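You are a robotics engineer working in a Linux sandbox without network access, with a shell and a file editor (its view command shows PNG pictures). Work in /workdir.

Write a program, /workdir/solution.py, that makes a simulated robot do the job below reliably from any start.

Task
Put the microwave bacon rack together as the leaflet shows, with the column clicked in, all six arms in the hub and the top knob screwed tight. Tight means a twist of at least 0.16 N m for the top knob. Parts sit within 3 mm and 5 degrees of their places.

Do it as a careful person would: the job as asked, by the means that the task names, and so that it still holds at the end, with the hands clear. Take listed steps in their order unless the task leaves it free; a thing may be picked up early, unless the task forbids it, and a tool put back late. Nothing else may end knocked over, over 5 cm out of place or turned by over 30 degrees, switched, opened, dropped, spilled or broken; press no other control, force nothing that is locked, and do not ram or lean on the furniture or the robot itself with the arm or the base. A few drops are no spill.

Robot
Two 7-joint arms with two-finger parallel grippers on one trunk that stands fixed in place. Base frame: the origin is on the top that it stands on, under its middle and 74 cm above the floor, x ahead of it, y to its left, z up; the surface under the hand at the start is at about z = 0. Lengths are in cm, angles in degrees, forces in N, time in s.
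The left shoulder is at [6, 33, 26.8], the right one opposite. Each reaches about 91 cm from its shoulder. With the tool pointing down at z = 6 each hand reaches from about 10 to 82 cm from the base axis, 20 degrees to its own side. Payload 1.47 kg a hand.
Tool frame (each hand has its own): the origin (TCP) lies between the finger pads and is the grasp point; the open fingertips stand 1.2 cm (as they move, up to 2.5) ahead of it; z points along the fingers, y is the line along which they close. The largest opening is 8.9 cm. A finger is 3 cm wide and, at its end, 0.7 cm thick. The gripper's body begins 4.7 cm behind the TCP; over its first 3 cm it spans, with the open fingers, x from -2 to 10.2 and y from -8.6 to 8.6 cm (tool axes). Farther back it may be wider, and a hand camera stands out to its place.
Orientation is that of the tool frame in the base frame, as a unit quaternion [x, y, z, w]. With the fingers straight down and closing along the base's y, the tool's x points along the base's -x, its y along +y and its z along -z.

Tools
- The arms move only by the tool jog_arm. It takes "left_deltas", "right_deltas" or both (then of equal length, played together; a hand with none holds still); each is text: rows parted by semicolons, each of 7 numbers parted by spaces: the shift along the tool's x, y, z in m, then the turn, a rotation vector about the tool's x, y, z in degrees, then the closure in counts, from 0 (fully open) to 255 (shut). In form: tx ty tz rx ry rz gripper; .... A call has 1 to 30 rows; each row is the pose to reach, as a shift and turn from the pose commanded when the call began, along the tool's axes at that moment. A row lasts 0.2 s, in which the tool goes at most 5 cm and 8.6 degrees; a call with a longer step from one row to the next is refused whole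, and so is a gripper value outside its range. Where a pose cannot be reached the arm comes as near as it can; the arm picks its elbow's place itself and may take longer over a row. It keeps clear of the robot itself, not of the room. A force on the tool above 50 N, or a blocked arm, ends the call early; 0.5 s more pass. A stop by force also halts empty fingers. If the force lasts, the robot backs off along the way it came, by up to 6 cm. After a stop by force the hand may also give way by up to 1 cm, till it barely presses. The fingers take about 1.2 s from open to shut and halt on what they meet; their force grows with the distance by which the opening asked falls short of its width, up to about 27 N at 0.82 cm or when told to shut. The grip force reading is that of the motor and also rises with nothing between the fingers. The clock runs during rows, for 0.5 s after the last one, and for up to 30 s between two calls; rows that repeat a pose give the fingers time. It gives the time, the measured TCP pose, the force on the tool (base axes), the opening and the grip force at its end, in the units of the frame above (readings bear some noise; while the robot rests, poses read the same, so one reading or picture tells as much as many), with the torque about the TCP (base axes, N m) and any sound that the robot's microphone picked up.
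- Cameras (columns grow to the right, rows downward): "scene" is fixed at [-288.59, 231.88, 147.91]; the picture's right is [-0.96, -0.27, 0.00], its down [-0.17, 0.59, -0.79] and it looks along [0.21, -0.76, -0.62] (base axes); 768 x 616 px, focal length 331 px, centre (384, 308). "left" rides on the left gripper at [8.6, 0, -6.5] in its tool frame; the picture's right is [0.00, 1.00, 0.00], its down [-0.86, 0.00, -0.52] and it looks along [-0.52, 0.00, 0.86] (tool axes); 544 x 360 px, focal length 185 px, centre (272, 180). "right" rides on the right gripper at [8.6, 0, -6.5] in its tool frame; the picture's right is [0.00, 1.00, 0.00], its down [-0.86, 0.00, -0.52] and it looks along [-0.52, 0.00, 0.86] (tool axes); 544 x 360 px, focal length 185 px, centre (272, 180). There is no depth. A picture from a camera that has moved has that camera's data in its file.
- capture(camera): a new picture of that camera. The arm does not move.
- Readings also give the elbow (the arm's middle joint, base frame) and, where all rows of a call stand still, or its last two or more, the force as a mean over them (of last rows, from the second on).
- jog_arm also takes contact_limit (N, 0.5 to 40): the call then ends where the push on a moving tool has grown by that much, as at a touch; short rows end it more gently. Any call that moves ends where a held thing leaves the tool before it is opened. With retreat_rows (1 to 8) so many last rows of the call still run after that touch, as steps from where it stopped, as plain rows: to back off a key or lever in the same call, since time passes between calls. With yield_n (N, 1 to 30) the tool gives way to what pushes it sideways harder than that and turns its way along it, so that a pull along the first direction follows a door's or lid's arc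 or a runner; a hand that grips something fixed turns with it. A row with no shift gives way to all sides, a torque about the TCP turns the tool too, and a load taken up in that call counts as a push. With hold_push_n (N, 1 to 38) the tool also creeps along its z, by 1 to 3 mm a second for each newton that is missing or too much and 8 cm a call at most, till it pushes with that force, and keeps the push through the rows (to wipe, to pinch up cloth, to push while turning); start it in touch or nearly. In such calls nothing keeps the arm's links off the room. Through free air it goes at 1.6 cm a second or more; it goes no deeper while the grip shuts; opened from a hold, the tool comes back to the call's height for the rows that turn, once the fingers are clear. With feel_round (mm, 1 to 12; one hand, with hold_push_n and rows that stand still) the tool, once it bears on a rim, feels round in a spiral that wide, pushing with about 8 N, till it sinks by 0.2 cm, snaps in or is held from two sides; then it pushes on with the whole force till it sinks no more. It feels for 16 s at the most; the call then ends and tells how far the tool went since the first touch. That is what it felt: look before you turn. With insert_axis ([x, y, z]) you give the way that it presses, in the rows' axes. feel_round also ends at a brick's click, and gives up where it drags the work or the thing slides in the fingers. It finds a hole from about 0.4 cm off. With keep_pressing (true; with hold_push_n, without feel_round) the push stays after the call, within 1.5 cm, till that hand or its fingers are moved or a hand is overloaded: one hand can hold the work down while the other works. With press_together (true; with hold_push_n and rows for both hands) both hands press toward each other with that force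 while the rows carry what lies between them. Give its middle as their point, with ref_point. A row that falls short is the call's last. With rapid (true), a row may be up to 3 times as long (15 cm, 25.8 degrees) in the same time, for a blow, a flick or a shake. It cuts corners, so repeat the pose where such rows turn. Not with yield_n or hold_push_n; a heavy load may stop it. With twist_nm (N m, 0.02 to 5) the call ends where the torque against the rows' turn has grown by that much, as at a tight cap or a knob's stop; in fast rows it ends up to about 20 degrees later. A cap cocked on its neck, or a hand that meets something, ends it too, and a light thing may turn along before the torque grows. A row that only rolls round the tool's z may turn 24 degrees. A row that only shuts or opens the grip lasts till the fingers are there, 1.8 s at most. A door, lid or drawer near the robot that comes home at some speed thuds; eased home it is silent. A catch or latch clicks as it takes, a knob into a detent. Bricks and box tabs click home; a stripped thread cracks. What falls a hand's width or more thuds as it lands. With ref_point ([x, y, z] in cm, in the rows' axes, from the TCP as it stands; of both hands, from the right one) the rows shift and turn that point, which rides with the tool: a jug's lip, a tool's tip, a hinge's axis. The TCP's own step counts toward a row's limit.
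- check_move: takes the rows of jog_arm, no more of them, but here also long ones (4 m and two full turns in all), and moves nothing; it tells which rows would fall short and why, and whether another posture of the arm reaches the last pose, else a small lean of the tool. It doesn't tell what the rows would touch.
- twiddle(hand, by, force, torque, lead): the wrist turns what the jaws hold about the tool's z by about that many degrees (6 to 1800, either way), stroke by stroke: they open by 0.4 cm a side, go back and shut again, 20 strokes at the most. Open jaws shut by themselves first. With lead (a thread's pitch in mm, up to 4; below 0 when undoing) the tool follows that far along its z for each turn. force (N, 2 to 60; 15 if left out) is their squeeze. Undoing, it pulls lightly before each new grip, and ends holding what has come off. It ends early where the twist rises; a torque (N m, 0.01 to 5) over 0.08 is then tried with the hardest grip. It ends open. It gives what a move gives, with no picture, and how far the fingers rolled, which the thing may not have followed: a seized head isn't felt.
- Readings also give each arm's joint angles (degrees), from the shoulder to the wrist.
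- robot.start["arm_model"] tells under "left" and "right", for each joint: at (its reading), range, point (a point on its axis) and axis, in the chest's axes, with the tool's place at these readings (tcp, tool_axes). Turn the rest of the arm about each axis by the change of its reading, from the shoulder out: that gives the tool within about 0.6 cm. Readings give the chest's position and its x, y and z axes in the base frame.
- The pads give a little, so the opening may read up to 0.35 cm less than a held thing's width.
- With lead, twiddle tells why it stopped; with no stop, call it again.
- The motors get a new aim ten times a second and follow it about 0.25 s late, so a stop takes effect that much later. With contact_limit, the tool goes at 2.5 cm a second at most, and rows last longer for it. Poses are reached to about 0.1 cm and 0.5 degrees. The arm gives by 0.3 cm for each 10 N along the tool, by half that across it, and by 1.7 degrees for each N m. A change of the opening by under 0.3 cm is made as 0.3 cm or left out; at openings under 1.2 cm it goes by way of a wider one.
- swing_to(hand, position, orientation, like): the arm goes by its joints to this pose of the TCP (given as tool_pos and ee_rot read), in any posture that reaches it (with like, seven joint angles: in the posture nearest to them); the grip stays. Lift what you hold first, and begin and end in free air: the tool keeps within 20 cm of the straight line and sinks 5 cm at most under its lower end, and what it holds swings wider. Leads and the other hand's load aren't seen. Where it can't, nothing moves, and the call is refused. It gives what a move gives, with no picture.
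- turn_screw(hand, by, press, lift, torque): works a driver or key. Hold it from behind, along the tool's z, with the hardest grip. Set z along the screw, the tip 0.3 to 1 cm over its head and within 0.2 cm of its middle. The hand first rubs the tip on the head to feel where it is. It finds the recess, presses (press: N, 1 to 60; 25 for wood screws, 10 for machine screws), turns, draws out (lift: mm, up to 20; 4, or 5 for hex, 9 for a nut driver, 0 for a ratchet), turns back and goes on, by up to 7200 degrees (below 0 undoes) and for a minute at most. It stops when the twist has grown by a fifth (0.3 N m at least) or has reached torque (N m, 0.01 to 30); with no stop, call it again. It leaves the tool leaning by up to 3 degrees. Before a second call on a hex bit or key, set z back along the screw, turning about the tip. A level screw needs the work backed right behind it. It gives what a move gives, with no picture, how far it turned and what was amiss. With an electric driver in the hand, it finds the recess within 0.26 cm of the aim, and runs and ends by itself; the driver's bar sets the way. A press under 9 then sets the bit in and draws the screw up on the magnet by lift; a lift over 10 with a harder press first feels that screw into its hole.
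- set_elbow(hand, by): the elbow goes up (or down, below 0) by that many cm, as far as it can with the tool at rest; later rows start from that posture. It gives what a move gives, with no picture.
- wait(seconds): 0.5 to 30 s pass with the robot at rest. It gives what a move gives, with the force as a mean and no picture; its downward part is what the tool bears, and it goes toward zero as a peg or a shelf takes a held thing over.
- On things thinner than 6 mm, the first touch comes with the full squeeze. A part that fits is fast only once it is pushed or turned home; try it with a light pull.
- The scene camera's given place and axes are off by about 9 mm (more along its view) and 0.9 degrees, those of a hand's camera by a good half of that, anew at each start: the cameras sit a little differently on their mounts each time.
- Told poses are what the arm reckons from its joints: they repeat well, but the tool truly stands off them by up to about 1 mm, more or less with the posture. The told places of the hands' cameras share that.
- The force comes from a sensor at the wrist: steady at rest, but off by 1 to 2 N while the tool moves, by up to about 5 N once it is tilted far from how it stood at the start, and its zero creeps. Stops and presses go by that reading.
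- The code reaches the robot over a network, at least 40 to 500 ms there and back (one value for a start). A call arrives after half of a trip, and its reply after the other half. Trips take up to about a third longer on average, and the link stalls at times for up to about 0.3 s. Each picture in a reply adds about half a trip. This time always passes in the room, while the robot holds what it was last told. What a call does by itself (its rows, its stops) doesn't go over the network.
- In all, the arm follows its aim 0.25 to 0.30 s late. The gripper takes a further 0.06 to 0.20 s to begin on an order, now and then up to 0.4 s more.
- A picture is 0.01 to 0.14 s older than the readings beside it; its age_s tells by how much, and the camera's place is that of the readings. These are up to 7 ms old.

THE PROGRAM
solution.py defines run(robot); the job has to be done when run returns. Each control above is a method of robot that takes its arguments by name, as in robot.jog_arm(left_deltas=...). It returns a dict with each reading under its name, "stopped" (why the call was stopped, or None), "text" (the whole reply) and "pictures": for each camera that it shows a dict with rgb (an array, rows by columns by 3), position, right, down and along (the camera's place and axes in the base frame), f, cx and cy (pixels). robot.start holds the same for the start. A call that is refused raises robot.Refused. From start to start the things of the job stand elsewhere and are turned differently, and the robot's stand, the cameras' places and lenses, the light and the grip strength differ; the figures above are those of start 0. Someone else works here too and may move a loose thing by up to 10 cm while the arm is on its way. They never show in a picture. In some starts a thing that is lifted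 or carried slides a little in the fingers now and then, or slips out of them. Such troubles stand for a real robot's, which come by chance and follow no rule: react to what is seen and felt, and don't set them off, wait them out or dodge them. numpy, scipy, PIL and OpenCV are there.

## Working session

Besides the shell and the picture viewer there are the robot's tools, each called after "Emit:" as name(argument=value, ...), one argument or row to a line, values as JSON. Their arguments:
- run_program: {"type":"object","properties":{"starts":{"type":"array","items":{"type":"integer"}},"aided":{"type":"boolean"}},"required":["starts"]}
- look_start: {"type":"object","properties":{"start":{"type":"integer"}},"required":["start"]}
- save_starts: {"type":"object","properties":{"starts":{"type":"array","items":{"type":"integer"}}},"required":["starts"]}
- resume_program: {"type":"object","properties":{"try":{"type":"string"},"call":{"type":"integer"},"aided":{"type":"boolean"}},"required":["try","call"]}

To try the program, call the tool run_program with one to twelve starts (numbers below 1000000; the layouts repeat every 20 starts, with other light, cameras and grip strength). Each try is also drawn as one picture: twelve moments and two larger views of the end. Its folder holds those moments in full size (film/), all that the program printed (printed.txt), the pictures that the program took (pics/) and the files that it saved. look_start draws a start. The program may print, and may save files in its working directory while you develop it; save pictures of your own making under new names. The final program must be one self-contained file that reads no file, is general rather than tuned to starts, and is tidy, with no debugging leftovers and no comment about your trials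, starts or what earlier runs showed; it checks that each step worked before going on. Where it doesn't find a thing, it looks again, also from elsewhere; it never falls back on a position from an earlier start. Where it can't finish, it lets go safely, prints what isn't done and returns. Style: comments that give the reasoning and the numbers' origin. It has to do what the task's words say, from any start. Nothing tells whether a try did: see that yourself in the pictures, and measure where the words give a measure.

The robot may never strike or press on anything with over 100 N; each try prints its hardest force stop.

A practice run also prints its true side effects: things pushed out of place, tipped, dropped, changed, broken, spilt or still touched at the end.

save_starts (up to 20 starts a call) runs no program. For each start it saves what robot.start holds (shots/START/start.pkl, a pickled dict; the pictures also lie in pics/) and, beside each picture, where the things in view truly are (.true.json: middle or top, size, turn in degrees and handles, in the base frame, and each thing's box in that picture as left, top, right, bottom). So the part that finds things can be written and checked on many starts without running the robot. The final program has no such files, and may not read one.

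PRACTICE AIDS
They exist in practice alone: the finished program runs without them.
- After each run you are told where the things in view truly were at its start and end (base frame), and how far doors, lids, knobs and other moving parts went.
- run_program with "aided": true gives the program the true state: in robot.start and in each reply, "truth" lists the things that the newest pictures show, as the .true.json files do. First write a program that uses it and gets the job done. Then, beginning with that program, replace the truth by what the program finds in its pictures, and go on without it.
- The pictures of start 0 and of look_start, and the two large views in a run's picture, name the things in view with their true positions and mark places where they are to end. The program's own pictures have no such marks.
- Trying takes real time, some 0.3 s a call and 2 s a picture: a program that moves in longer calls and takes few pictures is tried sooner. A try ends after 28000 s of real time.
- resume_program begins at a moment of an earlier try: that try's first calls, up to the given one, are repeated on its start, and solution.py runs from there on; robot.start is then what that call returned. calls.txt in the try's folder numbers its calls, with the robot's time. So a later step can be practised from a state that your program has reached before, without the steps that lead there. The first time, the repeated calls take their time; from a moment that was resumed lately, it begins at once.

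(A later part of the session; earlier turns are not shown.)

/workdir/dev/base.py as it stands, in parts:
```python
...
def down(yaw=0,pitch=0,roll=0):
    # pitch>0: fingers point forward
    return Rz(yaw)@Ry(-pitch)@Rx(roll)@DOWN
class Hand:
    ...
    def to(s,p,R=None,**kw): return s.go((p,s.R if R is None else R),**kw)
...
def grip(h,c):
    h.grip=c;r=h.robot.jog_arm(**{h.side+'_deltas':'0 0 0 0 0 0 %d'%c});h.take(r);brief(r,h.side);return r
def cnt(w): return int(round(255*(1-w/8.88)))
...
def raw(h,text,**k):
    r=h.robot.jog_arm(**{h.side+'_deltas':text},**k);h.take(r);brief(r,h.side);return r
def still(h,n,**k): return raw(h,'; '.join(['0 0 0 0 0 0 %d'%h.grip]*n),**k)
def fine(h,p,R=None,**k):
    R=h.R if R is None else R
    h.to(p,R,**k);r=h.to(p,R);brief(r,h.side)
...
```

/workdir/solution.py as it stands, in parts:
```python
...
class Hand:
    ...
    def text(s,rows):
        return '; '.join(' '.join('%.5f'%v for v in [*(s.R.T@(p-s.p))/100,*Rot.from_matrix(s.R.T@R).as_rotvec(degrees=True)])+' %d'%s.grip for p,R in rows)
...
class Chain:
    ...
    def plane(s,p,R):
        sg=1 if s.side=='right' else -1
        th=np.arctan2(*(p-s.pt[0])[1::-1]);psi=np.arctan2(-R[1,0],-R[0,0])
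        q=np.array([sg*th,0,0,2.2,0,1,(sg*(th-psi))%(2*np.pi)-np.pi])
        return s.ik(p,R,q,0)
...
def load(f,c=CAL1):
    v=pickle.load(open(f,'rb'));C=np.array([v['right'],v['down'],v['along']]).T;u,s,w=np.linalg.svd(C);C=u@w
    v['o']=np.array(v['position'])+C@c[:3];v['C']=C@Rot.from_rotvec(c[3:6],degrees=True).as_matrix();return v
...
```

```bash
cd /workdir; cat runs/015_start1/printed.txt | cut -c1-220
```

```text
    272.2 [33.36, 20.14, 23.33] [0.707, 0.707, 0.001, -0.002] F [0.1, -0.4, -0.1] T [0.04, 0.0, 0.01] w 4.72 0.2 []
    274.0 [33.33, 20.14, 23.32] [0.708, 0.706, 0.001, -0.002] F [-0.8, -0.4, 0.6] T [0.05, 0.01, 0.01] w 3.2 27.7 []
    275.6 [33.35, 20.13, 23.32] [0.708, 0.706, 0.001, -0.002] F [-5.0, 1.8, 10.2] T [0.09, 0.18, 0.01] w 3.2 27.0 []
    277.1 [33.36, 20.12, 23.32] [0.766, 0.643, 0.002, -0.002] F [-4.9, 1.8, 10.4] T [0.07, 0.18, 0.02] w 3.2 27.5 []
    278.7 [33.38, 20.12, 23.31] [0.818, 0.575, 0.002, -0.002] F [-4.8, 1.7, 10.2] T [0.05, 0.16, 0.03] w 3.2 28.5 []
    280.3 [33.39, 20.11, 23.31] [0.865, 0.502, 0.002, -0.001] F [-4.4, 1.9, 9.8] T [0.09, 0.14, 0.03] w 3.2 27.5 []
[(' dish', [33.3, 20.1, 1.5], -80.0, 0), ('k hub', [33.3, 20.0, 15.8], -80.0, 0), ('hield', [33.3, 20.0, 17.6], -80.0, 0), (' knob', [33.3, 20.1, 21.2], -122.0, 0)]
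    282.0 [33.39, 20.1, 23.3] [0.906, 0.424, 0.002, -0.001] F [-2.4, 2.3, 9.4] T [0.07, 0.19, 0.04] w 3.2 27.9 []
    283.6 [33.38, 20.1, 23.3] [0.94, 0.342, 0.002, -0.001] F [-0.6, 0.4, 9.1] T [0.11, 0.23, 0.04] w 3.2 27.8 []
    285.2 [33.4, 20.08, 23.31] [0.966, 0.259, 0.001, 0.0] F [-3.4, 2.0, 11.5] T [0.12, 0.18, 0.03] w 3.2 27.7 []
[(' dish', [33.3, 20.1, 1.5], -80.0, 0), ('k hub', [33.3, 20.0, 15.8], -80.0, 0), ('hield', [33.3, 20.0, 17.6], -80.0, 0), (' knob', [33.3, 20.1, 21.2], -152.0, 0)]
    286.8 [33.39, 20.09, 23.31] [0.985, 0.175, 0.002, 0.0] F [-0.8, 0.2, 8.9] T [0.09, 0.19, 0.04] w 3.2 27.7 []
    288.4 [33.41, 20.08, 23.31] [0.996, 0.091, 0.002, 0.001] F [-1.2, 0.1, 8.9] T [0.19, 0.01, 0.04] w 3.2 28.1 []
    290.0 [33.43, 20.06, 23.3] [1.0, 0.002, 0.0, 0.001] F [-4.3, 0.5, 11.5] T [-0.06, 0.01, 0.04] w 3.2 27.5 []
[(' dish', [33.3, 20.1, 1.5], -80.0, 0), ('k hub', [33.3, 20.0, 15.8], -80.0, 0), ('hield', [33.3, 20.0, 17.6], -80.0, 0), (' knob', [33.3, 20.1, 21.2], 178.0, 0)]
    291.6 [33.4, 20.04, 23.3] [0.996, -0.085, 0.001, 0.0] F [-1.1, 0.0, 8.7] T [-0.09, 0.08, 0.03] w 3.2 27.9 []
    293.2 [33.4, 20.04, 23.28] [0.985, -0.173, 0.002, 0.0] F [-1.5, 0.8, 10.7] T [-0.13, 0.19, 0.04] w 3.2 27.7 []
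    294.9 [33.39, 20.03, 23.28] [0.966, -0.257, 0.002, 0.001] F [-1.0, 0.4, 8.7] T [-0.09, 0.09, 0.04] w 3.2 27.7 []
[(' dish', [33.3, 20.1, 1.5], -80.0, 0), ('k hub', [33.3, 20.0, 15.8], -80.0, 0), ('hield', [33.3, 20.0, 17.6], -80.0, 0), (' knob', [33.3, 20.0, 21.2], 148.0, 0)]
    296.6 [33.41, 20.03, 23.27] [0.94, -0.34, 0.002, 0.001] F [-4.5, 0.3, 11.2] T [-0.13, 0.16, 0.03] w 3.2 27.8 []
    298.2 [33.41, 20.02, 23.27] [0.906, -0.423, 0.001, 0.0] F [-4.7, 0.7, 11.0] T [-0.11, 0.11, 0.04] w 3.2 28.1 []
    299.8 [33.4, 20.02, 23.26] [0.867, -0.498, 0.001, 0.001] F [-4.9, 0.1, 11.6] T [0.11, 0.21, 0.04] w 3.2 28.1 []
[(' dish', [33.3, 20.1, 1.5], -80.0, 0), ('k hub', [33.3, 20.0, 15.8], -80.0, 0), ('hield', [33.3, 20.0, 17.6], -80.0, 0), (' knob', [33.4, 20.1, 21.2], 118.0, 0)]
    301.4 [33.39, 20.02, 23.26] [0.821, -0.571, 0.001, 0.001] F [-4.1, -0.2, 10.0] T [0.1, 0.17, 0.04] w 3.2 27.6 []
    303.0 [33.39, 20.01, 23.25] [0.768, -0.641, 0.001, 0.001] F [-4.2, -0.6, 9.4] T [-0.09, 0.15, 0.05] w 3.2 28.1 []
    304.6 [33.38, 20.01, 23.25] [0.708, -0.706, 0.001, 0.001] F [-4.0, -1.0, 9.2] T [-0.09, 0.09, 0.04] w 3.2 28.2 []
[(' dish', [33.3, 20.1, 1.5], -80.0, 0), ('k hub', [33.3, 20.0, 15.8], -80.0, 0), ('hield', [33.3, 20.0, 17.6], -80.0, 0), (' knob', [33.4, 20.1, 21.2], 88.0, 0)]
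    306.2 [33.37, 20.01, 23.25] [-0.643, 0.766, -0.001, -0.001] F [-3.4, -0.4, 9.6] T [-0.1, 0.11, 0.04] w 3.2 27.6 []
    307.8 [33.36, 20.02, 23.24] [-0.575, 0.818, -0.001, -0.001] F [-3.4, -0.2, 10.0] T [0.11, 0.2, 0.04] w 3.2 27.8 []
    309.4 [33.35, 20.03, 23.24] [-0.502, 0.865, -0.001, -0.002] F [-3.5, 0.0, 9.5] T [0.08, 0.21, 0.04] w 3.2 27.4 []
[(' dish', [33.3, 20.1, 1.5], -80.0, 0), ('k hub', [33.3, 20.0, 15.8], -80.0, 0), ('hield', [33.3, 20.0, 17.6], -80.0, 0), (' knob', [33.4, 20.1, 21.1], 58.0, 0)]
    311.1 [33.36, 20.01, 23.24] [-0.425, 0.905, 0.0, -0.001] F [-2.8, 0.3, 9.8] T [0.07, 0.21, 0.03] w 3.2 28.2 []
    312.7 [33.35, 20.01, 23.24] [-0.342, 0.94, 0.0, -0.001] F [-3.2, -0.4, 9.7] T [-0.11, 0.07, 0.04] w 3.2 27.7 []
    314.3 [33.35, 20.04, 23.24] [-0.26, 0.966, -0.001, -0.001] F [-3.2, -0.4, 10.1] T [0.1, 0.23, 0.02] w 3.2 28.2 []
[(' dish', [33.3, 20.1, 1.5], -80.0, 0), ('k hub', [33.4, 20.0, 15.8], -80.0, 0), ('hield', [33.4, 20.0, 17.6], -80.0, 0), (' knob', [33.4, 20.1, 21.1], 28.0, 0)]
    315.9 [33.34, 20.05, 23.23] [-0.177, 0.984, -0.001, -0.001] F [-3.4, -0.3, 10.1] T [0.11, 0.17, 0.04] w 3.2 27.5 []
    317.5 [33.34, 20.04, 23.23] [-0.087, 0.996, -0.001, -0.001] F [-2.8, -0.1, 9.8] T [-0.08, 0.1, 0.03] w 3.2 27.7 []
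```

```bash
cd /workdir; tail -2 runs/015_start1/calls.txt
cat > dev/e12.py <<'EOF'
def tr(robot,names):
    r=robot.capture(camera='left');print([(t['name'][-5:],t['centre'],t['yaw'],t['tilt']) for t in r['truth'] if any(n in t['name'] for n in names)])
def run(robot):
    r=robot.wait(seconds=.5);robot.start.update({k:v for k,v in r.items() if k!='pictures'})
    L=Hand(robot,'left');grip(L,cnt(4.7))
    L.to([33.3,20.1,23.25],down(20));L.to([33.3,20.1,23.25],down(160));fine(L,[33.3,20.1,23.25],down(270))
    grip(L,255);still(L,5,hold_push_n=12)
    for i in range(40):
        d=10 if abs(L.t[2])<.06 else 4
        raw(L,'; '.join('0 0 0 0 0 %f 255'%(d/5*k) for k in range(1,6)),hold_push_n=12,keep_pressing=True)
        if i%3==2 or abs(L.t[2])>.06: tr(robot,['knob','shield','hub','dish','column'])
        if abs(L.t[2])>1.2 or 'crack' in L.r['text'] or L.r['left_joint angles'][6]<-165: break
EOF
cat dev/base.py dev/vis.py dev/e12.py > solution.py
```

```text
144 315.9 s jog_arm
145 317.5 s jog_arm
```

Emit:
resume_program(
  try="015_start1",
  call=145,
  aided=true,
)

```text
start 1: the program ran to its end; ended at 399 s after 82 calls; force stops 0; side effects: bacon knob is still touched; picture: runs/016_start1/film.png
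truly, at the start (base frame, cm): drip dish middle [33.2, 19.9, 1.5], turned -81.0 degrees; round grate middle [31.1, 53.7, 1.7], turned -90.0 degrees; rack hub middle [25.5, 39.7, 2.2], turned -90.0 degrees; rack arm middle [36.7, -18.5, 2.1], turned -81.0 degrees; rack arm middle [32.8, -19.2, 2.1], turned -81.0 degrees; rack arm middle [28.8, -19.8, 2.1], turned -81.0 degrees; splatter shield middle [24.5, -6.0, 2.5], turned -81.0 degrees; rack column middle [36.0, 39.0, 10.4], turned -90.0 degrees; bacon rack leaflet middle [56.4, 31.5, 13.3], turned -90.0 degrees; second bacon rack tray middle [25.3, -10.6, 1.0], turned -81.0 degrees
truly, at the end (base frame, cm): drip dish middle [33.4, 20.1, 1.5], turned -81.0 degrees; round grate middle [33.4, 20.0, 2.0], turned -88.0 degrees; rack hub middle [33.4, 20.0, 15.8], turned -81.0 degrees; splatter shield middle [33.4, 20.0, 17.6], turned -82.0 degrees; rack column middle [33.4, 20.1, 10.8], turned -81.0 degrees; top knob middle [33.4, 20.0, 21.1], turned -143.0 degrees; bacon rack leaflet middle [56.4, 31.5, 13.3], turned -90.0 degrees; first bacon rack tray middle [27.5, 48.5, 1.3], turned -90.0 degrees; second bacon rack tray middle [25.3, -10.6, 1.0], turned -81.0 degrees; cruet stand middle [26.5, 19.5, -21.0], turned -90.0 degrees
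.35] w 3.16 28.0 []
[(' dish', [33.4, 20.1, 1.5], -81.0, 0), ('k hub', [33.4, 20.0, 15.8], -81.0, 0), ('hield', [33.4, 20.0, 17.6], -81.0, 0), ('olumn', [33.4, 20.1, 10.8], -81.0, 0), (' knob', [33.4, 20.1, 21.1], -141.0, 0)]
    389.1 [33.4, 20.0, 22.69] [-0.607, 0.794, -0.006, 0.001] F [-0.8, -0.7, 12.4] T [0.06, 0.11, 0.33] w 3.12 27.9 []
[(' dish', [33.4, 20.1, 1.5], -81.0, 0), ('k hub', [33.4, 20.0, 15.8], -81.0, 0), ('hield', [33.4, 20.0, 17.6], -82.0, 0), ('olumn', [33.4, 20.1, 10.8], -81.0, 0), (' knob', [33.4, 20.1, 21.1], -141.0, 0)]
    390.8 [33.38, 20.02, 22.65] [-0.581, 0.814, -0.005, -0.001] F [-0.1, -2.0, 9.9] T [-0.05, 0.09, 0.47] w 3.12 27.8 []
[(' dish', [33.4, 20.1, 1.5], -81.0, 0), ('k hub', [33.4, 20.0, 15.8], -81.0, 0), ('hield', [33.4, 20.0, 17.6], -82.0, 0), ('olumn', [33.4, 20.1, 10.8], -81.0, 0), (' knob', [33.4, 20.1, 21.1], -141.0, 0)]
    392.4 [33.4, 20.03, 22.62] [-0.553, 0.833, -0.004, 0.002] F [-1.8, -1.9, 10.9] T [0.01, 0.15, 0.54] w 3.16 28.0 []
[(' dish', [33.4, 20.1, 1.5], -81.0, 0), ('k hub', [33.4, 20.0, 15.8], -81.0, 0), ('hield', [33.4, 20.0, 17.6], -82.0, 0), ('olumn', [33.4, 20.1, 10.8], -81.0, 0), (' knob', [33.4, 20.1, 21.1], -142.0, 0)]
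    394.1 [33.39, 19.99, 22.6] [-0.522, 0.853, -0.002, 0.003] F [-1.3, -0.3, 10.8] T [0.04, 0.07, 0.45] w 3.16 28.1 []
[(' dish', [33.4, 20.1, 1.5], -81.0, 0), ('k hub', [33.4, 20.0, 15.8], -81.0, 0), ('hield', [33.4, 20.0, 17.6], -82.0, 0), ('olumn', [33.4, 20.1, 10.8], -81.0, 0), (' knob', [33.4, 20.1, 21.1], -142.0, 0)]
    395.8 [33.38, 19.97, 22.57] [-0.492, 0.871, -0.003, 0.002] F [-0.7, 0.3, 10.8] T [0.05, 0.04, 0.42] w 3.16 27.4 []
[(' dish', [33.4, 20.1, 1.5], -81.0, 0), ('k hub', [33.4, 20.0, 15.8], -81.0, 0), ('hield', [33.4, 20.0, 17.6], -82.0, 0), ('olumn', [33.4, 20.1, 10.8], -81.0, 0), (' knob', [33.4, 20.0, 21.1], -143.0, 0)]
    397.4 [33.38, 20.0, 22.53] [-0.462, 0.887, -0.002, 0.003] F [-1.1, 0.5, 11.2] T [0.02, 0.08, 0.38] w 3.16 27.6 []
[(' dish', [33.4, 20.1, 1.5], -81.0, 0), ('k hub', [33.4, 20.0, 15.8], -81.0, 0), ('hield', [33.4, 20.0, 17.6], -82.0, 0), ('olumn', [33.4, 20.1, 10.8], -81.0, 0), (' knob', [33.4, 20.0, 21.1], -143.0, 0)]
    399.1 [33.38, 20.0, 22.49] [-0.426, 0.905, -0.001, 0.002] F [-1.5, 0.5, 11.4] T [0.04, 0.08, 0.35] w 3.12 28.3 []
[(' dish', [33.4, 20.1, 1.5], -81.0, 0), ('k hub', [33.4, 20.0, 15.8], -81.0, 0), ('hield', [33.4, 20.0, 17.6], -82.0, 0), ('olumn', [33.4, 20.1, 10.8], -81.0, 0), (' knob', [33.4, 20.0, 21.1], -143.0, 0)]
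```

```bash
cd /workdir; cat runs/016_start1/printed.txt | cut -c1-220 | head -64
```

```text
    319.8 [33.31, 20.14, 22.7] [-0.087, 0.996, -0.001, 0.0] F [0.3, 0.0, 0.3] T [-0.03, 0.03, 0.02] w 4.72 0.0 []
    329.9 [33.31, 20.1, 23.26] [0.706, 0.708, 0.002, -0.001] F [0.5, -0.1, 0.1] T [0.0, 0.05, 0.02] w 4.72 0.1 []
    331.3 [33.34, 20.1, 23.27] [0.706, 0.708, 0.002, -0.001] F [1.3, -0.1, 0.1] T [0.0, 0.03, 0.04] w 3.16 28.3 []
    332.9 [33.36, 20.08, 23.27] [0.707, 0.708, 0.002, 0.001] F [-0.9, 0.7, 11.1] T [0.07, 0.22, 0.0] w 3.16 28.3 []
    334.5 [33.36, 20.09, 23.26] [0.767, 0.642, 0.002, 0.002] F [-1.1, 0.8, 13.0] T [0.1, 0.28, 0.04] w 3.16 27.8 []
    336.1 [33.37, 20.08, 23.26] [0.818, 0.576, 0.002, 0.003] F [-1.2, 0.7, 13.3] T [0.08, 0.27, 0.04] w 3.16 28.2 []
    337.7 [33.39, 20.08, 23.27] [0.866, 0.501, 0.002, 0.003] F [-1.4, 1.5, 13.2] T [0.08, 0.24, 0.03] w 3.16 27.9 []
[(' dish', [33.4, 20.1, 1.5], -80.0, 0), ('k hub', [33.4, 20.0, 15.8], -80.0, 0), ('hield', [33.4, 20.0, 17.6], -80.0, 0), ('olumn', [33.4, 20.1, 10.8], -81.0, 0), (' knob', [33.4, 20.0, 21.1], -22.0, 0)]
    339.4 [33.39, 20.09, 23.27] [0.906, 0.424, 0.002, 0.003] F [-1.8, 1.2, 13.7] T [0.1, 0.38, 0.04] w 3.16 27.9 []
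    340.9 [33.41, 20.07, 23.26] [0.939, 0.345, 0.003, 0.003] F [-2.2, 1.9, 13.0] T [-0.02, -0.05, 0.03] w 3.16 27.9 []
    342.5 [33.41, 20.08, 23.26] [0.966, 0.259, 0.003, 0.003] F [-1.0, 1.3, 11.2] T [0.12, 0.04, 0.01] w 3.16 28.3 []
[(' dish', [33.4, 20.1, 1.5], -80.0, 0), ('k hub', [33.4, 20.0, 15.8], -80.0, 0), ('hield', [33.4, 20.0, 17.6], -80.0, 0), ('olumn', [33.4, 20.1, 10.8], -81.0, 0), (' knob', [33.4, 20.0, 21.1], -52.0, 0)]
    344.2 [33.42, 20.06, 23.25] [0.985, 0.175, 0.003, 0.002] F [-2.8, 2.2, 13.0] T [-0.08, -0.09, 0.03] w 3.16 27.9 []
    345.8 [33.42, 20.05, 23.25] [0.996, 0.089, 0.003, 0.001] F [-2.3, 1.9, 12.9] T [-0.01, -0.06, 0.04] w 3.16 27.7 []
    347.4 [33.42, 20.05, 23.24] [1.0, 0.003, 0.003, 0.002] F [-1.4, 1.3, 11.1] T [-0.06, -0.07, 0.05] w 3.16 27.9 []
[(' dish', [33.4, 20.1, 1.5], -80.0, 0), ('k hub', [33.4, 20.0, 15.8], -80.0, 0), ('hield', [33.4, 20.0, 17.6], -80.0, 0), ('olumn', [33.4, 20.0, 10.8], -81.0, 0), (' knob', [33.4, 20.0, 21.1], -81.0, 0)]
    349.0 [33.41, 20.04, 23.24] [0.996, -0.085, 0.003, 0.001] F [-1.1, 1.3, 11.4] T [0.06, 0.2, 0.1] w 3.16 27.6 []
[(' dish', [33.4, 20.1, 1.5], -80.0, 0), ('k hub', [33.4, 20.0, 15.8], -80.0, 0), ('hield', [33.4, 20.0, 17.6], -81.0, 0), ('olumn', [33.4, 20.0, 10.8], -81.0, 0), (' knob', [33.4, 20.0, 21.1], -91.0, 0)]
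    350.7 [33.41, 20.03, 23.23] [0.993, -0.121, 0.004, 0.002] F [-2.6, 1.6, 13.3] T [-0.1, 0.12, 0.11] w 3.16 28.2 []
[(' dish', [33.4, 20.1, 1.5], -80.0, 0), ('k hub', [33.4, 20.0, 15.8], -80.0, 0), ('hield', [33.4, 20.0, 17.6], -81.0, 0), ('olumn', [33.4, 20.0, 10.8], -81.0, 0), (' knob', [33.4, 20.0, 21.1], -95.0, 0)]
    352.4 [33.41, 20.03, 23.23] [0.988, -0.154, 0.004, 0.001] F [-1.8, 1.0, 11.4] T [-0.04, 0.12, 0.13] w 3.16 27.8 []
[(' dish', [33.4, 20.1, 1.5], -80.0, 0), ('k hub', [33.4, 20.0, 15.8], -80.0, 0), ('hield', [33.4, 20.0, 17.6], -81.0, 0), ('olumn', [33.4, 20.0, 10.8], -81.0, 0), (' knob', [33.4, 20.0, 21.1], -99.0, 0)]
    354.0 [33.42, 20.03, 23.23] [0.982, -0.186, 0.003, 0.001] F [-1.9, 0.9, 11.1] T [-0.2, 0.1, 0.17] w 3.16 28.1 []
[(' dish', [33.4, 20.1, 1.5], -80.0, 0), ('k hub', [33.4, 20.0, 15.8], -81.0, 0), ('hield', [33.4, 20.0, 17.6], -81.0, 0), ('olumn', [33.4, 20.0, 10.8], -81.0, 0), (' knob', [33.4, 20.0, 21.1], -103.0, 0)]
    355.7 [33.41, 20.03, 23.23] [0.975, -0.221, 0.004, 0.002] F [-1.8, 2.2, 13.3] T [-0.12, 0.19, 0.22] w 3.16 28.1 []
[(' dish', [33.4, 20.1, 1.5], -80.0, 0), ('k hub', [33.4, 20.0, 15.8], -81.0, 0), ('hield', [33.4, 20.0, 17.6], -81.0, 0), ('olumn', [33.4, 20.0, 10.8], -81.0, 0), (' knob', [33.4, 20.0, 21.1], -107.0, 0)]
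    357.3 [33.41, 20.03, 23.22] [0.967, -0.253, 0.004, 0.002] F [-1.5, 1.6, 11.2] T [-0.14, 0.08, 0.23] w 3.16 27.8 []
[(' dish', [33.4, 20.1, 1.5], -81.0, 0), ('k hub', [33.4, 20.0, 15.8], -81.0, 0), ('hield', [33.4, 20.0, 17.6], -81.0, 0), ('olumn', [33.4, 20.0, 10.8], -81.0, 0), (' knob', [33.4, 20.0, 21.1], -110.0, 0)]
    359.0 [33.44, 20.03, 23.19] [0.958, -0.287, 0.003, 0.002] F [-2.5, 1.4, 13.3] T [-0.09, 0.13, 0.32] w 3.12 27.9 []
[(' dish', [33.4, 20.1, 1.5], -81.0, 0), ('k hub', [33.4, 20.0, 15.8], -81.0, 0), ('hield', [33.4, 20.0, 17.6], -81.0, 0), ('olumn', [33.4, 20.0, 10.8], -81.0, 0), (' knob', [33.4, 20.0, 21.1], -114.0, 0)]
    360.6 [33.42, 20.03, 23.19] [0.948, -0.32, 0.004, 0.0] F [-1.2, 0.9, 10.9] T [-0.19, 0.15, 0.35] w 3.12 27.8 []
[(' dish', [33.4, 20.0, 1.5], -81.0, 0), ('k hub', [33.4, 20.0, 15.8], -81.0, 0), ('hield', [33.4, 20.0, 17.6], -81.0, 0), ('olumn', [33.4, 20.0, 10.8], -81.0, 0), (' knob', [33.4, 20.0, 21.1], -117.0, 0)]
    362.3 [33.43, 20.03, 23.17] [0.936, -0.353, 0.003, 0.001] F [-2.0, 1.5, 12.8] T [0.02, 0.02, 0.39] w 3.12 28.0 []
[(' dish', [33.4, 20.0, 1.5], -81.0, 0), ('k hub', [33.4, 20.0, 15.8], -81.0, 0), ('hield', [33.4, 20.0, 17.6], -81.0, 0), ('olumn', [33.4, 20.0, 10.8], -81.0, 0), (' knob', [33.4, 20.0, 21.1], -120.0, 0)]
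    364.0 [33.44, 20.03, 23.17] [0.924, -0.383, 0.003, 0.001] F [-2.5, 0.8, 13.3] T [-0.07, 0.13, 0.44] w 3.12 27.7 []
[(' dish', [33.4, 20.0, 1.5], -81.0, 0), ('k hub', [33.4, 20.0, 15.8], -81.0, 0), ('hield', [33.4, 20.0, 17.6], -81.0, 0), ('olumn', [33.4, 20.0, 10.8], -81.0, 0), (' knob', [33.4, 20.0, 21.1], -123.0, 0)]
    365.6 [33.44, 20.03, 23.16] [0.91, -0.416, 0.005, 0.001] F [-2.4, 1.6, 13.0] T [0.03, -0.04, 0.4] w 3.12 28.1 []
[(' dish', [33.4, 20.0, 1.5], -81.0, 0), ('k hub', [33.4, 20.0, 15.8], -81.0, 0), ('hield', [33.4, 20.0, 17.6], -81.0, 0), ('olumn', [33.4, 20.0, 10.8], -81.0, 0), (' knob', [33.4, 20.0, 21.1], -127.0, 0)]
    367.3 [33.44, 20.02, 23.14] [0.894, -0.447, 0.004, 0.001] F [-2.0, 0.3, 13.2] T [-0.04, 0.19, 0.48] w 3.16 27.5 []
[(' dish', [33.4, 20.0, 1.5], -81.0, 0), ('k hub', [33.4, 20.0, 15.8], -81.0, 0), ('hield', [33.4, 20.0, 17.6], -81.0, 0), ('olumn', [33.4, 20.0, 10.8], -81.0, 0), (' knob', [33.4, 20.0, 21.1], -129.0, 0)]
    369.0 [33.42, 20.04, 23.14] [0.879, -0.476, 0.007, 0.002] F [0.0, -1.2, 10.4] T [-0.03, 0.12, 0.5] w 3.16 27.7 []
[(' dish', [33.4, 20.0, 1.5], -81.0, 0), ('k hub', [33.4, 20.0, 15.8], -81.0, 0), ('hield', [33.4, 20.0, 17.6], -81.0, 0), ('olumn', [33.4, 20.1, 10.8], -81.0, 0), (' knob', [33.4, 20.1, 21.1], -132.0, 0)]
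    370.6 [33.41, 19.98, 23.11] [0.862, -0.507, 0.005, 0.0] F [-0.8, 0.8, 10.9] T [-0.03, 0.2, 0.6] w 3.16 28.1 []
[(' dish', [33.4, 20.0, 1.5], -81.0, 0), ('k hub', [33.4, 20.0, 15.8], -81.0, 0), ('hield', [33.4, 20.0, 17.6], -81.0, 0), ('olumn', [33.4, 20.0, 10.8], -81.0, 0), (' knob', [33.4, 20.0, 21.1], -135.0, 0)]
    372.3 [33.42, 20.0, 23.07] [0.843, -0.537, 0.004, 0.0] F [-1.3, -1.6, 12.3] T [-0.01, 0.16, 0.51] w 3.16 27.7 []
[(' dish', [33.4, 20.0, 1.5], -81.0, 0), ('k hub', [33.4, 20.0, 15.8], -81.0, 0), ('hield', [33.4, 20.0, 17.6], -81.0, 0), ('olumn', [33.4, 20.1, 10.8], -81.0, 0), (' knob', [33.4, 20.1, 21.1], -136.0, 0)]
    374.0 [33.45, 19.98, 23.05] [0.823, -0.568, 0.003, 0.001] F [-1.5, 0.2, 12.6] T [0.0, 0.07, 0.43] w 3.2 27.5 []
[(' dish', [33.4, 20.0, 1.5], -81.0, 0), ('k hub', [33.4, 20.0, 15.8], -81.0, 0), ('hield', [33.4, 20.0, 17.6], -81.0, 0), ('olumn', [33.4, 20.0, 10.8], -81.0, 0), (' knob', [33.4, 20.0, 21.1], -137.0, 0)]
    375.7 [33.43, 20.01, 23.02] [0.804, -0.595, 0.004, 0.001] F [0.0, -2.0, 10.3] T [0.0, 0.14, 0.39] w 3.16 28.1 []
[(' dish', [33.4, 20.1, 1.5], -81.0, 0), ('k hub', [33.4, 20.0, 15.8], -81.0, 0), ('hield', [33.4, 20.0, 17.6], -81.0, 0), ('olumn', [33.4, 20.1, 10.8], -81.0, 0), (' knob', [33.4, 20.1, 21.1], -137.0, 0)]
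    377.3 [33.42, 19.96, 22.97] [0.779, -0.627, 0.004, 0.0] F [-0.7, -0.4, 12.2] T [0.0, 0.04, 0.33] w 3.16 28.6 []
[(' dish', [33.4, 20.1, 1.5], -81.0, 0), ('k hub', [33.4, 20.0, 15.8], -81.0, 0), ('hield', [33.4, 20.0, 17.6], -81.0, 0), ('olumn', [33.4, 20.1, 10.8], -81.0, 0), (' knob', [33.4, 20.1, 21.1], -138.0, 0)]
    379.0 [33.41, 19.99, 22.94] [0.759, -0.651, 0.004, -0.001] F [-1.0, -1.4, 12.5] T [0.0, 0.19, 0.39] w 3.12 27.9 []
[(' dish', [33.4, 20.1, 1.5], -81.0, 0), ('k hub', [33.4, 20.0, 15.8], -81.0, 0), ('hield', [33.4, 20.0, 17.6], -81.0, 0), ('olumn', [33.4, 20.1, 10.8], -81.0, 0), (' knob', [33.4, 20.1, 21.1], -138.0, 0)]
    380.7 [33.43, 19.99, 22.91] [0.738, -0.675, 0.004, 0.0] F [-1.4, -1.5, 12.8] T [0.03, 0.08, 0.51] w 3.12 28.1 []
[(' dish', [33.4, 20.1, 1.5], -81.0, 0), ('k hub', [33.4, 20.0, 15.8], -81.0, 0), ('hield', [33.4, 20.0, 17.6], -81.0, 0), ('olumn', [33.4, 20.1, 10.8], -81.0, 0), (' knob', [33.4, 20.1, 21.1], -139.0, 0)]
    382.3 [33.41, 19.99, 22.88] [0.713, -0.701, 0.004, -0.001] F [0.0, -1.4, 10.2] T [-0.07, 0.02, 0.52] w 3.16 27.4 []
[(' dish', [33.4, 20.1, 1.5], -81.0, 0), ('k hub', [33.4, 20.0, 15.8], -81.0, 0), ('hield', [33.4, 20.0, 17.6], -81.0, 0), ('olumn', [33.4, 20.1, 10.8], -81.0, 0), (' knob', [33.4, 20.1, 21.1], -139.0, 0)]
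    384.0 [33.4, 19.98, 22.84] [-0.688, 0.726, -0.004, 0.0] F [-1.1, 0.4, 12.8] T [0.02, 0.17, 0.43] w 3.16 27.6 []
[(' dish', [33.4, 20.1, 1.5], -81.0, 0), ('k hub', [33.4, 20.0, 15.8], -81.0, 0), ('hield', [33.4, 20.0, 17.6], -81.0, 0), ('olumn', [33.4, 20.0, 10.8], -81.0, 0), (' knob', [33.4, 20.0, 21.1], -140.0, 0)]
    385.7 [33.4, 20.0, 22.8] [-0.661, 0.751, -0.004, 0.001] F [-0.6, -1.7, 10.7] T [-0.02, 0.08, 0.44] w 3.16 27.9 []
[(' dish', [33.4, 20.1, 1.5], -81.0, 0), ('k hub', [33.4, 20.0, 15.8], -81.0, 0), ('hield', [33.4, 20.0, 17.6], -81.0, 0), ('olumn', [33.4, 20.1, 10.8], -81.0, 0), (' knob', [33.4, 20.1, 21.1], -140.0, 0)]
    387.4 [33.41, 20.0, 22.73] [-0.636, 0.772, -0.003, 0.002] F [-0.7, -1.2, 12.5] T [0.01, 0.09, 0.35] w 3.16 28.0 []
[(' dish', [33.4, 20.1, 1.5], -81.0, 0), ('k hub', [33.4, 20.0, 15.8], -81.0, 0), ('hield', [33.4, 20.0, 17.6], -81.0, 0), ('olumn', [33.4, 20.1, 10.8], -81.0, 0), (' knob', [33.4, 20.1, 21.1], -141.0, 0)]
```

```bash
cd /workdir; cat > dev/p_motion.py <<'EOF'
import math

import cv2
import numpy as np
from scipy.optimize import least_squares
from scipy.spatial.transform import Rotation

UP = np.array([0.0, 0.0, 1.0])
FULL_OPENING = 8.88


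class Trouble(Exception):
    """A step did not work; the text says what was seen or felt."""


def turn(vector):
    """Rotation matrix of a rotation vector in degrees."""
    return cv2.Rodrigues(np.radians(np.asarray(vector, float)))[0]


def turn_vector(matrix):
    return Rotation.from_matrix(matrix).as_rotvec(degrees=True)


def pose(place=(0, 0, 0), rotation=np.eye(3)):
    frame = np.eye(4)
    frame[:3, :3], frame[:3, 3] = rotation, place
    return frame


def upright(place, yaw=0.0):
    return pose(place, turn(UP * yaw))


def shifted(frame, by):
    return pose(frame[:3, 3] + by, frame[:3, :3])


def at_height(frame, z):
    return shifted(frame, UP * (z - frame[2, 3]))


def apply(frame, points):
    return np.asarray(points) @ frame[:3, :3].T + frame[:3, 3]


inverse = np.linalg.inv


def yaw_of(frame):
    return math.degrees(math.atan2(frame[1, 0] - frame[0, 1], frame[0, 0] + frame[1, 1]))


def wrap(angle, period=360.0):
    return (angle + period / 2) % period - period / 2


def hand_down(place, heading):
    """Fingers straight down; the camera, behind them, looks along the heading."""
    return pose(place, turn(UP * heading) @ np.diag([-1.0, 1.0, -1.0]))


def heading_of(tool):
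    return math.degrees(math.atan2(-tool[0, 1], tool[1, 1]))


class Arm:
    def __init__(self, robot, side):
        self.robot, self.side = robot, side
        start = robot.start
        model = start["arm_model"][side]
        chest = pose(start["chest position"], np.array(start["chest axes"]).T)
        self.home = np.array(model["at"], float)
        self.limits = np.array(model["range"], float)
        self.pivots = apply(chest, model["point"])
        self.axes = np.array(model["axis"]) @ chest[:3, :3].T
        self.axes /= np.linalg.norm(self.axes, axis=1)[:, None]
        self.home_tool = chest @ pose(model["tcp"], np.array(model["tool_axes"]).T)
        self.note(start)
        self.closure = 0

    def note(self, reply):
        def reading(name):
            return np.array(reply[f"{self.side}_{name}"], float)
        self.tool = pose(reading("tool_pos"), Rotation.from_quat(reading("ee_rot")).as_matrix())
        self.force, self.torque = reading("contact_force"), reading("ft_torque")
        self.joints, self.width = reading("joint angles"), float(reading("width"))
        self.stopped, self.text = reply.get("stopped"), reply.get("text", "")

    def forward(self, joints):
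        frame, pivots, axes = np.eye(4), [], []
        for pivot, axis, angle in zip(self.pivots, self.axes, joints - self.home):
            pivots.append(apply(frame, pivot))
            axes.append(frame[:3, :3] @ axis)
            rotation = turn(axis * angle)
            frame = frame @ pose(pivot - rotation @ pivot, rotation)
        return frame @ self.home_tool, np.array(pivots), np.array(axes)

    def bearing(self, place):
        return math.degrees(math.atan2(*(place[:2] - self.pivots[0, :2])[::-1]))

    def solve(self, tool, twist):
        """Joint angles for a tool pose with the upper arm's own twist (third joint) given."""
        bearing = self.bearing(tool[:3, 3])
        joints = np.array([-bearing - twist, -15, twist, 125, 0, 60, wrap(heading_of(tool) - bearing - 180)])
        free = [0, 1, 3, 4, 5, 6]
        for _ in range(60):
            now, pivots, axes = self.forward(joints)
            error = np.r_[(tool - now)[:3, 3] / 30, np.radians(turn_vector(tool[:3, :3] @ now[:3, :3].T))]
            if np.abs(error).max() < 2e-4:
                joints[6] = wrap(joints[6])
                return joints
            jacobian = np.c_[np.cross(axes, now[:3, 3] - pivots) / 30, axes].T[:, free]
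            step = np.linalg.solve(jacobian.T @ jacobian + 1e-4 * np.eye(6), jacobian.T @ error)
            joints[free] += np.degrees(step * min(1, 0.3 / np.abs(step).max()))
        return None

    def solve(self, tool, lean):
        """Joint angles for a tool pose with the elbow `lean` cm beside the arm's upright plane."""
        bearing = self.bearing(tool[:3, 3] - 24.7 * tool[:3, 2])
        beside = turn(UP * bearing)[:, 1]
        joints = np.array([-bearing, -12, 0, 125, 0, 60, wrap(heading_of(tool) - bearing - 180)])
        for _ in range(80):
            now, pivots, axes = self.forward(joints)
            error = np.r_[(tool - now)[:3, 3] / 30, np.radians(turn_vector(tool[:3, :3] @ now[:3, :3].T)),
                          (lean - (pivots[3] - pivots[0]) @ beside) / 30]
            if np.abs(error).max() < 2e-4:
                if abs(wrap(joints[2])) > 90:
                    joints[:3] = joints[0] + 180, -joints[1], joints[2] + 180
                joints[[0, 2, 6]] = wrap(joints[[0, 2, 6]])
                return joints
            elbow = np.cross(axes, pivots[3] - pivots) @ beside * (np.arange(7) < 3)
            jacobian = np.c_[np.cross(axes, now[:3, 3] - pivots) / 30, axes, elbow / 30].T
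            step = np.linalg.solve(jacobian.T @ jacobian + 1e-3 * np.eye(7), jacobian.T @ error)
            joints += np.degrees(step * min(1, 0.3 / np.abs(step).max()))
        return None

    def posture(self, tool):
        """The most upright posture that leaves every joint, above all the wrist's roll, some room."""
        best, most = None, 0
        for lean in (0, 4, -4, 8, -8, 12, -12, 16, -16):
            joints = self.solve(tool, lean)
            if joints is not None:
                room = np.minimum(joints - self.limits[:, 0], self.limits[:, 1] - joints)
                room = min(room[6] - 8, room.min())
                if room > 8:
                    return joints
                if room > most:
                    best, most = joints, room
        return best

    def swing(self, joints, tool=None):
        tool = self.forward(np.array(joints, float))[0] if tool is None else tool
        self.note(self.robot.swing_to(hand=self.side, position=tool[:3, 3].tolist(),
                                      orientation=Rotation.from_matrix(tool[:3, :3]).as_quat().tolist(),
                                      like=[float(angle) for angle in joints]))

    def send(self, steps, **options):
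        rows = "; ".join(" ".join(f"{v:.5f}" for v in (*shift / 100, *spin)) + f" {self.closure}"
                         for shift, spin in steps)
        self.note(self.robot.jog_arm(**{self.side + "_deltas": rows}, **options))

    def move(self, goal, step=4.5, spin=8.0, rest=1, **options):
        while True:
            change = inverse(self.tool) @ goal
            shift, angles = change[:3, 3], turn_vector(change[:3, :3])
            count = max(1, math.ceil(np.linalg.norm(shift) / step), math.ceil(np.linalg.norm(angles) / spin))
            parts = [min(1, k / count) for k in range(1, count + rest + 1)]
            self.send([(shift * part, angles * part) for part in parts[:30]], **options)
            if count <= 30 or self.stopped:
                return

    def miss(self, goal):
        return np.linalg.norm((goal - self.tool)[:3, 3])

    def settle(self, goal, within=0.04):
        for _ in range(4):
            self.move(goal)
            if self.miss(goal) < within:
                break

    def still(self, rows, **options):
        self.send([(np.zeros(3), np.zeros(3))] * rows, **options)

    def open(self, width):
        self.closure = round(255 * (1 - width / FULL_OPENING))
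        self.still(1)

    def shut(self):
        self.open(0)
EOF
cat > dev/p_log.py <<'EOF'
import pickle
np.set_printoptions(precision=2,suppress=True,linewidth=170)
SHOTS=[]
def dump(name,arm,r,**extra):
    c=dict(r['pictures'][arm.side]);c['rgb']=np.array(c['rgb'])
    c.update(name=name,tool=arm.tool.copy(),width=arm.width,truth=r.get('truth'),joints=arm.joints.copy(),**extra)
    n='%03d_%s'%(len(SHOTS),name);SHOTS.append(n);pickle.dump(c,open(n+'.pkl','wb'));return c
def brief(a,tag=''):
    t=a.text.split('\n');ex=[l for l in t if not l.startswith(('left','right','chest'))]
    print('   ',tag,a.tool[:3,3],'psi %.1f'%heading_of(a.tool),'F',a.force,'Tz',a.torque[2],'w',a.width,'q',a.joints.round().astype(int),ex)
EOF
cat > dev/t1.py <<'EOF'
class Job:
    def __init__(s,robot):
        s.robot=robot;s.L=Arm(robot,'left');s.R=Arm(robot,'right');s.T={};s.arms=[];s.take(robot.start.get('truth'))
    def take(s,tr):
        s.seen=tr
        for t in tr or []:
            if t['name']=='rack arm':
                c=np.array(t['centre'])
                if c[2]<2.5 and not any(np.linalg.norm(c-a['centre'])<2 for a in s.arms): s.arms.append(t)
            else:
                o=s.T.get(t['name'])
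                if o and t['centre'][2]<11 and abs(t['centre'][2]-o['centre'][2])<.2 and np.linalg.norm(np.array(o['centre'])-t['centre'])>.5: print('MOVED',o,t)
                s.T[t['name']]=t
    def snap(s,name):
        r=s.robot.capture(camera='left');dump(name,s.L,r);s.take(r['truth'])
    def get(s,name,near=None):
        if name=='rack arm':
            t=min([t for t in s.seen if t['name']==name],key=lambda t:np.linalg.norm(np.array(t['centre'])-near))
        else: t=s.T[name]
        return np.array(t['centre']),t['yaw'],t['tilt']
    def travel(s,goal):
        L=s.L
        if L.tool[2,3]<27: s.up()
        q=L.posture(goal)
        while q is None:
            goal=shifted(goal,-2*turn(UP*L.bearing(goal[:3,3]))[:,0]);q=L.posture(goal)
        L.swing(q,goal)
        if L.stopped or L.miss(goal)>.5: brief(L,'SWING SHORT')
    def up(s,z=28):
        L=s.L;g=at_height(L.tool,z);v=g[:2,3]-L.pivots[0,:2];d=np.linalg.norm(v)
        if d>64:
            L.move(at_height(L.tool,11));g=shifted(g,np.r_[v/d*(64-d),0])
        L.move(g)
    def go(s,g,**k):
        s.L.move(g,**k)
        if s.L.stopped or s.L.miss(g)>.4: brief(s.L,'SHORT %s'%g[:3,3])
    def pick(s,tag,name,psi,z,opening,off=0,near=None,nadir=True):
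        L=s.L
        def grasp():
            c,y,t=s.get(name,near);h=psi(c,y);return hand_down(np.r_[c[:2],z]+turn(UP*h)[:,0]*off,h)
        g=grasp() if near is None else hand_down(near,psi(near,-90))
        s.travel(at_height(g,28));L.open(opening);s.snap(tag+'_over');g=grasp()
        if nadir:
            s.go(shifted(at_height(g,max(z+7,12)+(2 if z>10 else 0)),-g[:3,0]*nadir));s.snap(tag+'_nadir');g=grasp()
        s.go(at_height(g,z+(5 if z<10 else 8)));s.snap(tag+'_hover');g=grasp()
        L.settle(g);L.shut();brief(L,tag+' shut');s.snap(tag+'_held0')
        c,y,t=s.get(name,g[:3,3]);s.inh=inverse(L.tool)@upright(c,y);print('inhand',s.inh[:3,3])
        s.up()
    def check(s,tag,name):
        s.snap(tag);c,y,t=s.get(name,apply(s.L.tool,s.inh[:3,3]));now=inverse(s.L.tool)@upright(c,y);d=now[:3,3]-s.inh[:3,3]
        dy=wrap(yaw_of(inverse(s.inh)@now))
        if np.abs(d).max()>.15 or t>1 or abs(dy)>1.5:
            print('SLIP',tag,d,t,dy,s.L.width)
            if np.abs(d).max()>3: raise Trouble('lost')
            s.inh=now
    def place(s,tag,name,target,first,opening,heading,period,push=0):
        L=s.L
        def goal():
            c,y=target();g=upright(c,y)@inverse(s.inh);h=heading_of(g);y+=period*round(wrap(heading-h)/period) if period>1 else wrap(heading-h)
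            g=upright(c,y)@inverse(s.inh);g=hand_down(np.zeros(3),heading_of(g));g[:3,3]=c-g[:3,:3]@s.inh[:3,3];return g
        g=goal();s.travel(at_height(g,max(28,g[2,3]+first+3)));s.check(tag+'_carry',name);g=goal()
        s.go(shifted(g,UP*(first+1.2)));s.check(tag+'_held1',name);g=goal()
        L.settle(shifted(g,UP*(first+.3)),.03)
        L.move(shifted(g,-UP*.4),step=.2,rest=0,contact_limit=4);brief(L,tag+' down %.2f'%(L.tool[2,3]-g[2,3]))
        if L.tool[2,3]-g[2,3]>.35:
            s.snap(tag+'_stuck')
            L.still(5,hold_push_n=6);brief(L,'push %.2f'%(L.tool[2,3]-g[2,3]))
            if L.tool[2,3]-g[2,3]>.35:
                L.still(5,hold_push_n=8,feel_round=3);brief(L,'feel %.2f'%(L.tool[2,3]-g[2,3]))
        if push:
            L.still(8,hold_push_n=push);brief(L,'press');L.still(5,hold_push_n=2);brief(L,'ease')
        s.snap(tag+'_in')
        if opening:
            L.open(opening);s.go(shifted(L.tool,UP*6));s.snap(tag+'_done');print('RESULT',tag,s.get(name,apply(g,s.inh[:3,3])),target())
def run(robot):
  try:
    J=Job(robot);L,R=J.L,J.R
    R.swing([12,-10,0,110,0,60,-90]);R.swing([30,-10,0,40,0,60,-90]);brief(R)
    J.travel(hand_down([33,20,30],180));J.snap('survey0')
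    J.travel(hand_down([30,42,30],180));J.snap('survey1')
    J.travel(hand_down([28,-8,30],200));J.snap('survey2')
    c,y,_=J.get('drip dish');b=L.bearing(c)+180
    for k,(z,h,o) in enumerate([(28,-90,0),(28,90,0),(13,110,0),(13,-10,0),(13,-130,0),(12,180-b,8.6),(7,180-b,6)]):
        g=hand_down(np.r_[c[:2],z]+turn(UP*(b+h))[:,0]*o,b+h)
        J.travel(g) if z>20 else J.go(g)
        J.snap('cal%d'%k)
    def free(c,y): return L.bearing(c)+180
    def keyed(o): return lambda c,y: free(c,y)+wrap(y+o-free(c,y),60)
    def dish(z): return lambda:(np.r_[J.get('drip dish')[0][:2],z],J.get('drip dish')[1])
    b=free(c,0)
    col=J.get('rack column')[0];gr=J.get('round grate')[0]
    away=math.degrees(math.atan2(*(gr-col)[1::-1]))
    J.pick('grate','round grate',lambda c,y:away+90,3.85,6.5,nadir=6)
    J.place('grate','round grate',dish(2.0),2.3,6.5,b,30)
    J.pick('column','rack column',keyed(30),16.3,3.2,nadir=6)
    J.place('column','rack column',dish(10.8),2.2,3.2,b,60,24)
    J.pick('hub','rack hub',keyed(0),5.2,4.5,nadir=7)
    J.place('hub','rack hub',dish(15.8),6.8,4.5,b,60)
    arms=sorted(J.arms,key=lambda t:-t['centre'][0]);print(len(arms),'arms')
    for k,t in zip((0,3,1,4,2,5),arms):
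        J.pick('arm%d'%k,'rack arm',lambda c,y:y,4.85,2.4,-1.4,np.array(t['centre']),nadir=0)
        def pocket():
            c,y,_=J.get('rack hub');return np.r_[c[:2],16.1]+turn(UP*(y+60*k))[:,0]*4.9,y+60*k
        J.place('arm%d'%k,'rack arm',pocket,1.7,2.4,pocket()[1],360)
    J.pick('shield','splatter shield',free,5.9,6,nadir=7)
    J.place('shield','splatter shield',dish(17.6),3.4,6,b,1)
    J.pick('knob','top knob',free,4.0,5,nadir=7)
    J.place('knob','top knob',dish(21.8),.3,5,b,1)
  except Trouble as e: print('TROUBLE',e)
EOF
cat dev/p_motion.py dev/p_log.py dev/t1.py > solution.py; python -c "
import json,glob,collections
S=collections.defaultdict(set)
for f in glob.glob('shots/*/pics/*.true.json'):
    for t in json.load(open(f))['things']: S[t['name']].add((tuple(t['size']),tuple(t['foot_top_z'])))
for k,v in S.items(): print(k,len(v),list(v)[:5])
"
```

```text
drip dish 1 [((19.0, 19.0, 3.0), (0.0, 3.0))]
round grate 2 [((15.8, 15.8, 2.4), (0.4, 2.8)), ((15.8, 15.8, 2.4), (0.4, 2.9))]
rack hub 1 [((5.5, 5.6, 3.5), (0.4, 3.9))]
rack arm 1 [((6.6, 1.0, 3.4), (0.4, 3.8))]
splatter shield 1 [((18.4, 18.4, 4.2), (0.4, 4.6))]
rack column 1 [((2.2, 2.2, 19.9), (0.4, 20.3))]
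bacon rack leaflet 1 [((42.0, 19.3, 26.5), (0.0, 26.5))]
second bacon rack tray 1 [((29.0, 26.0, 2.0), (0.0, 2.0))]
first bacon rack tray 2 [((29.0, 26.0, 2.5), (0.0, 2.6)), ((29.0, 26.0, 2.5), (0.0, 2.5))]
top knob 1 [((3.2, 3.2, 2.8), (0.4, 3.2))]
```

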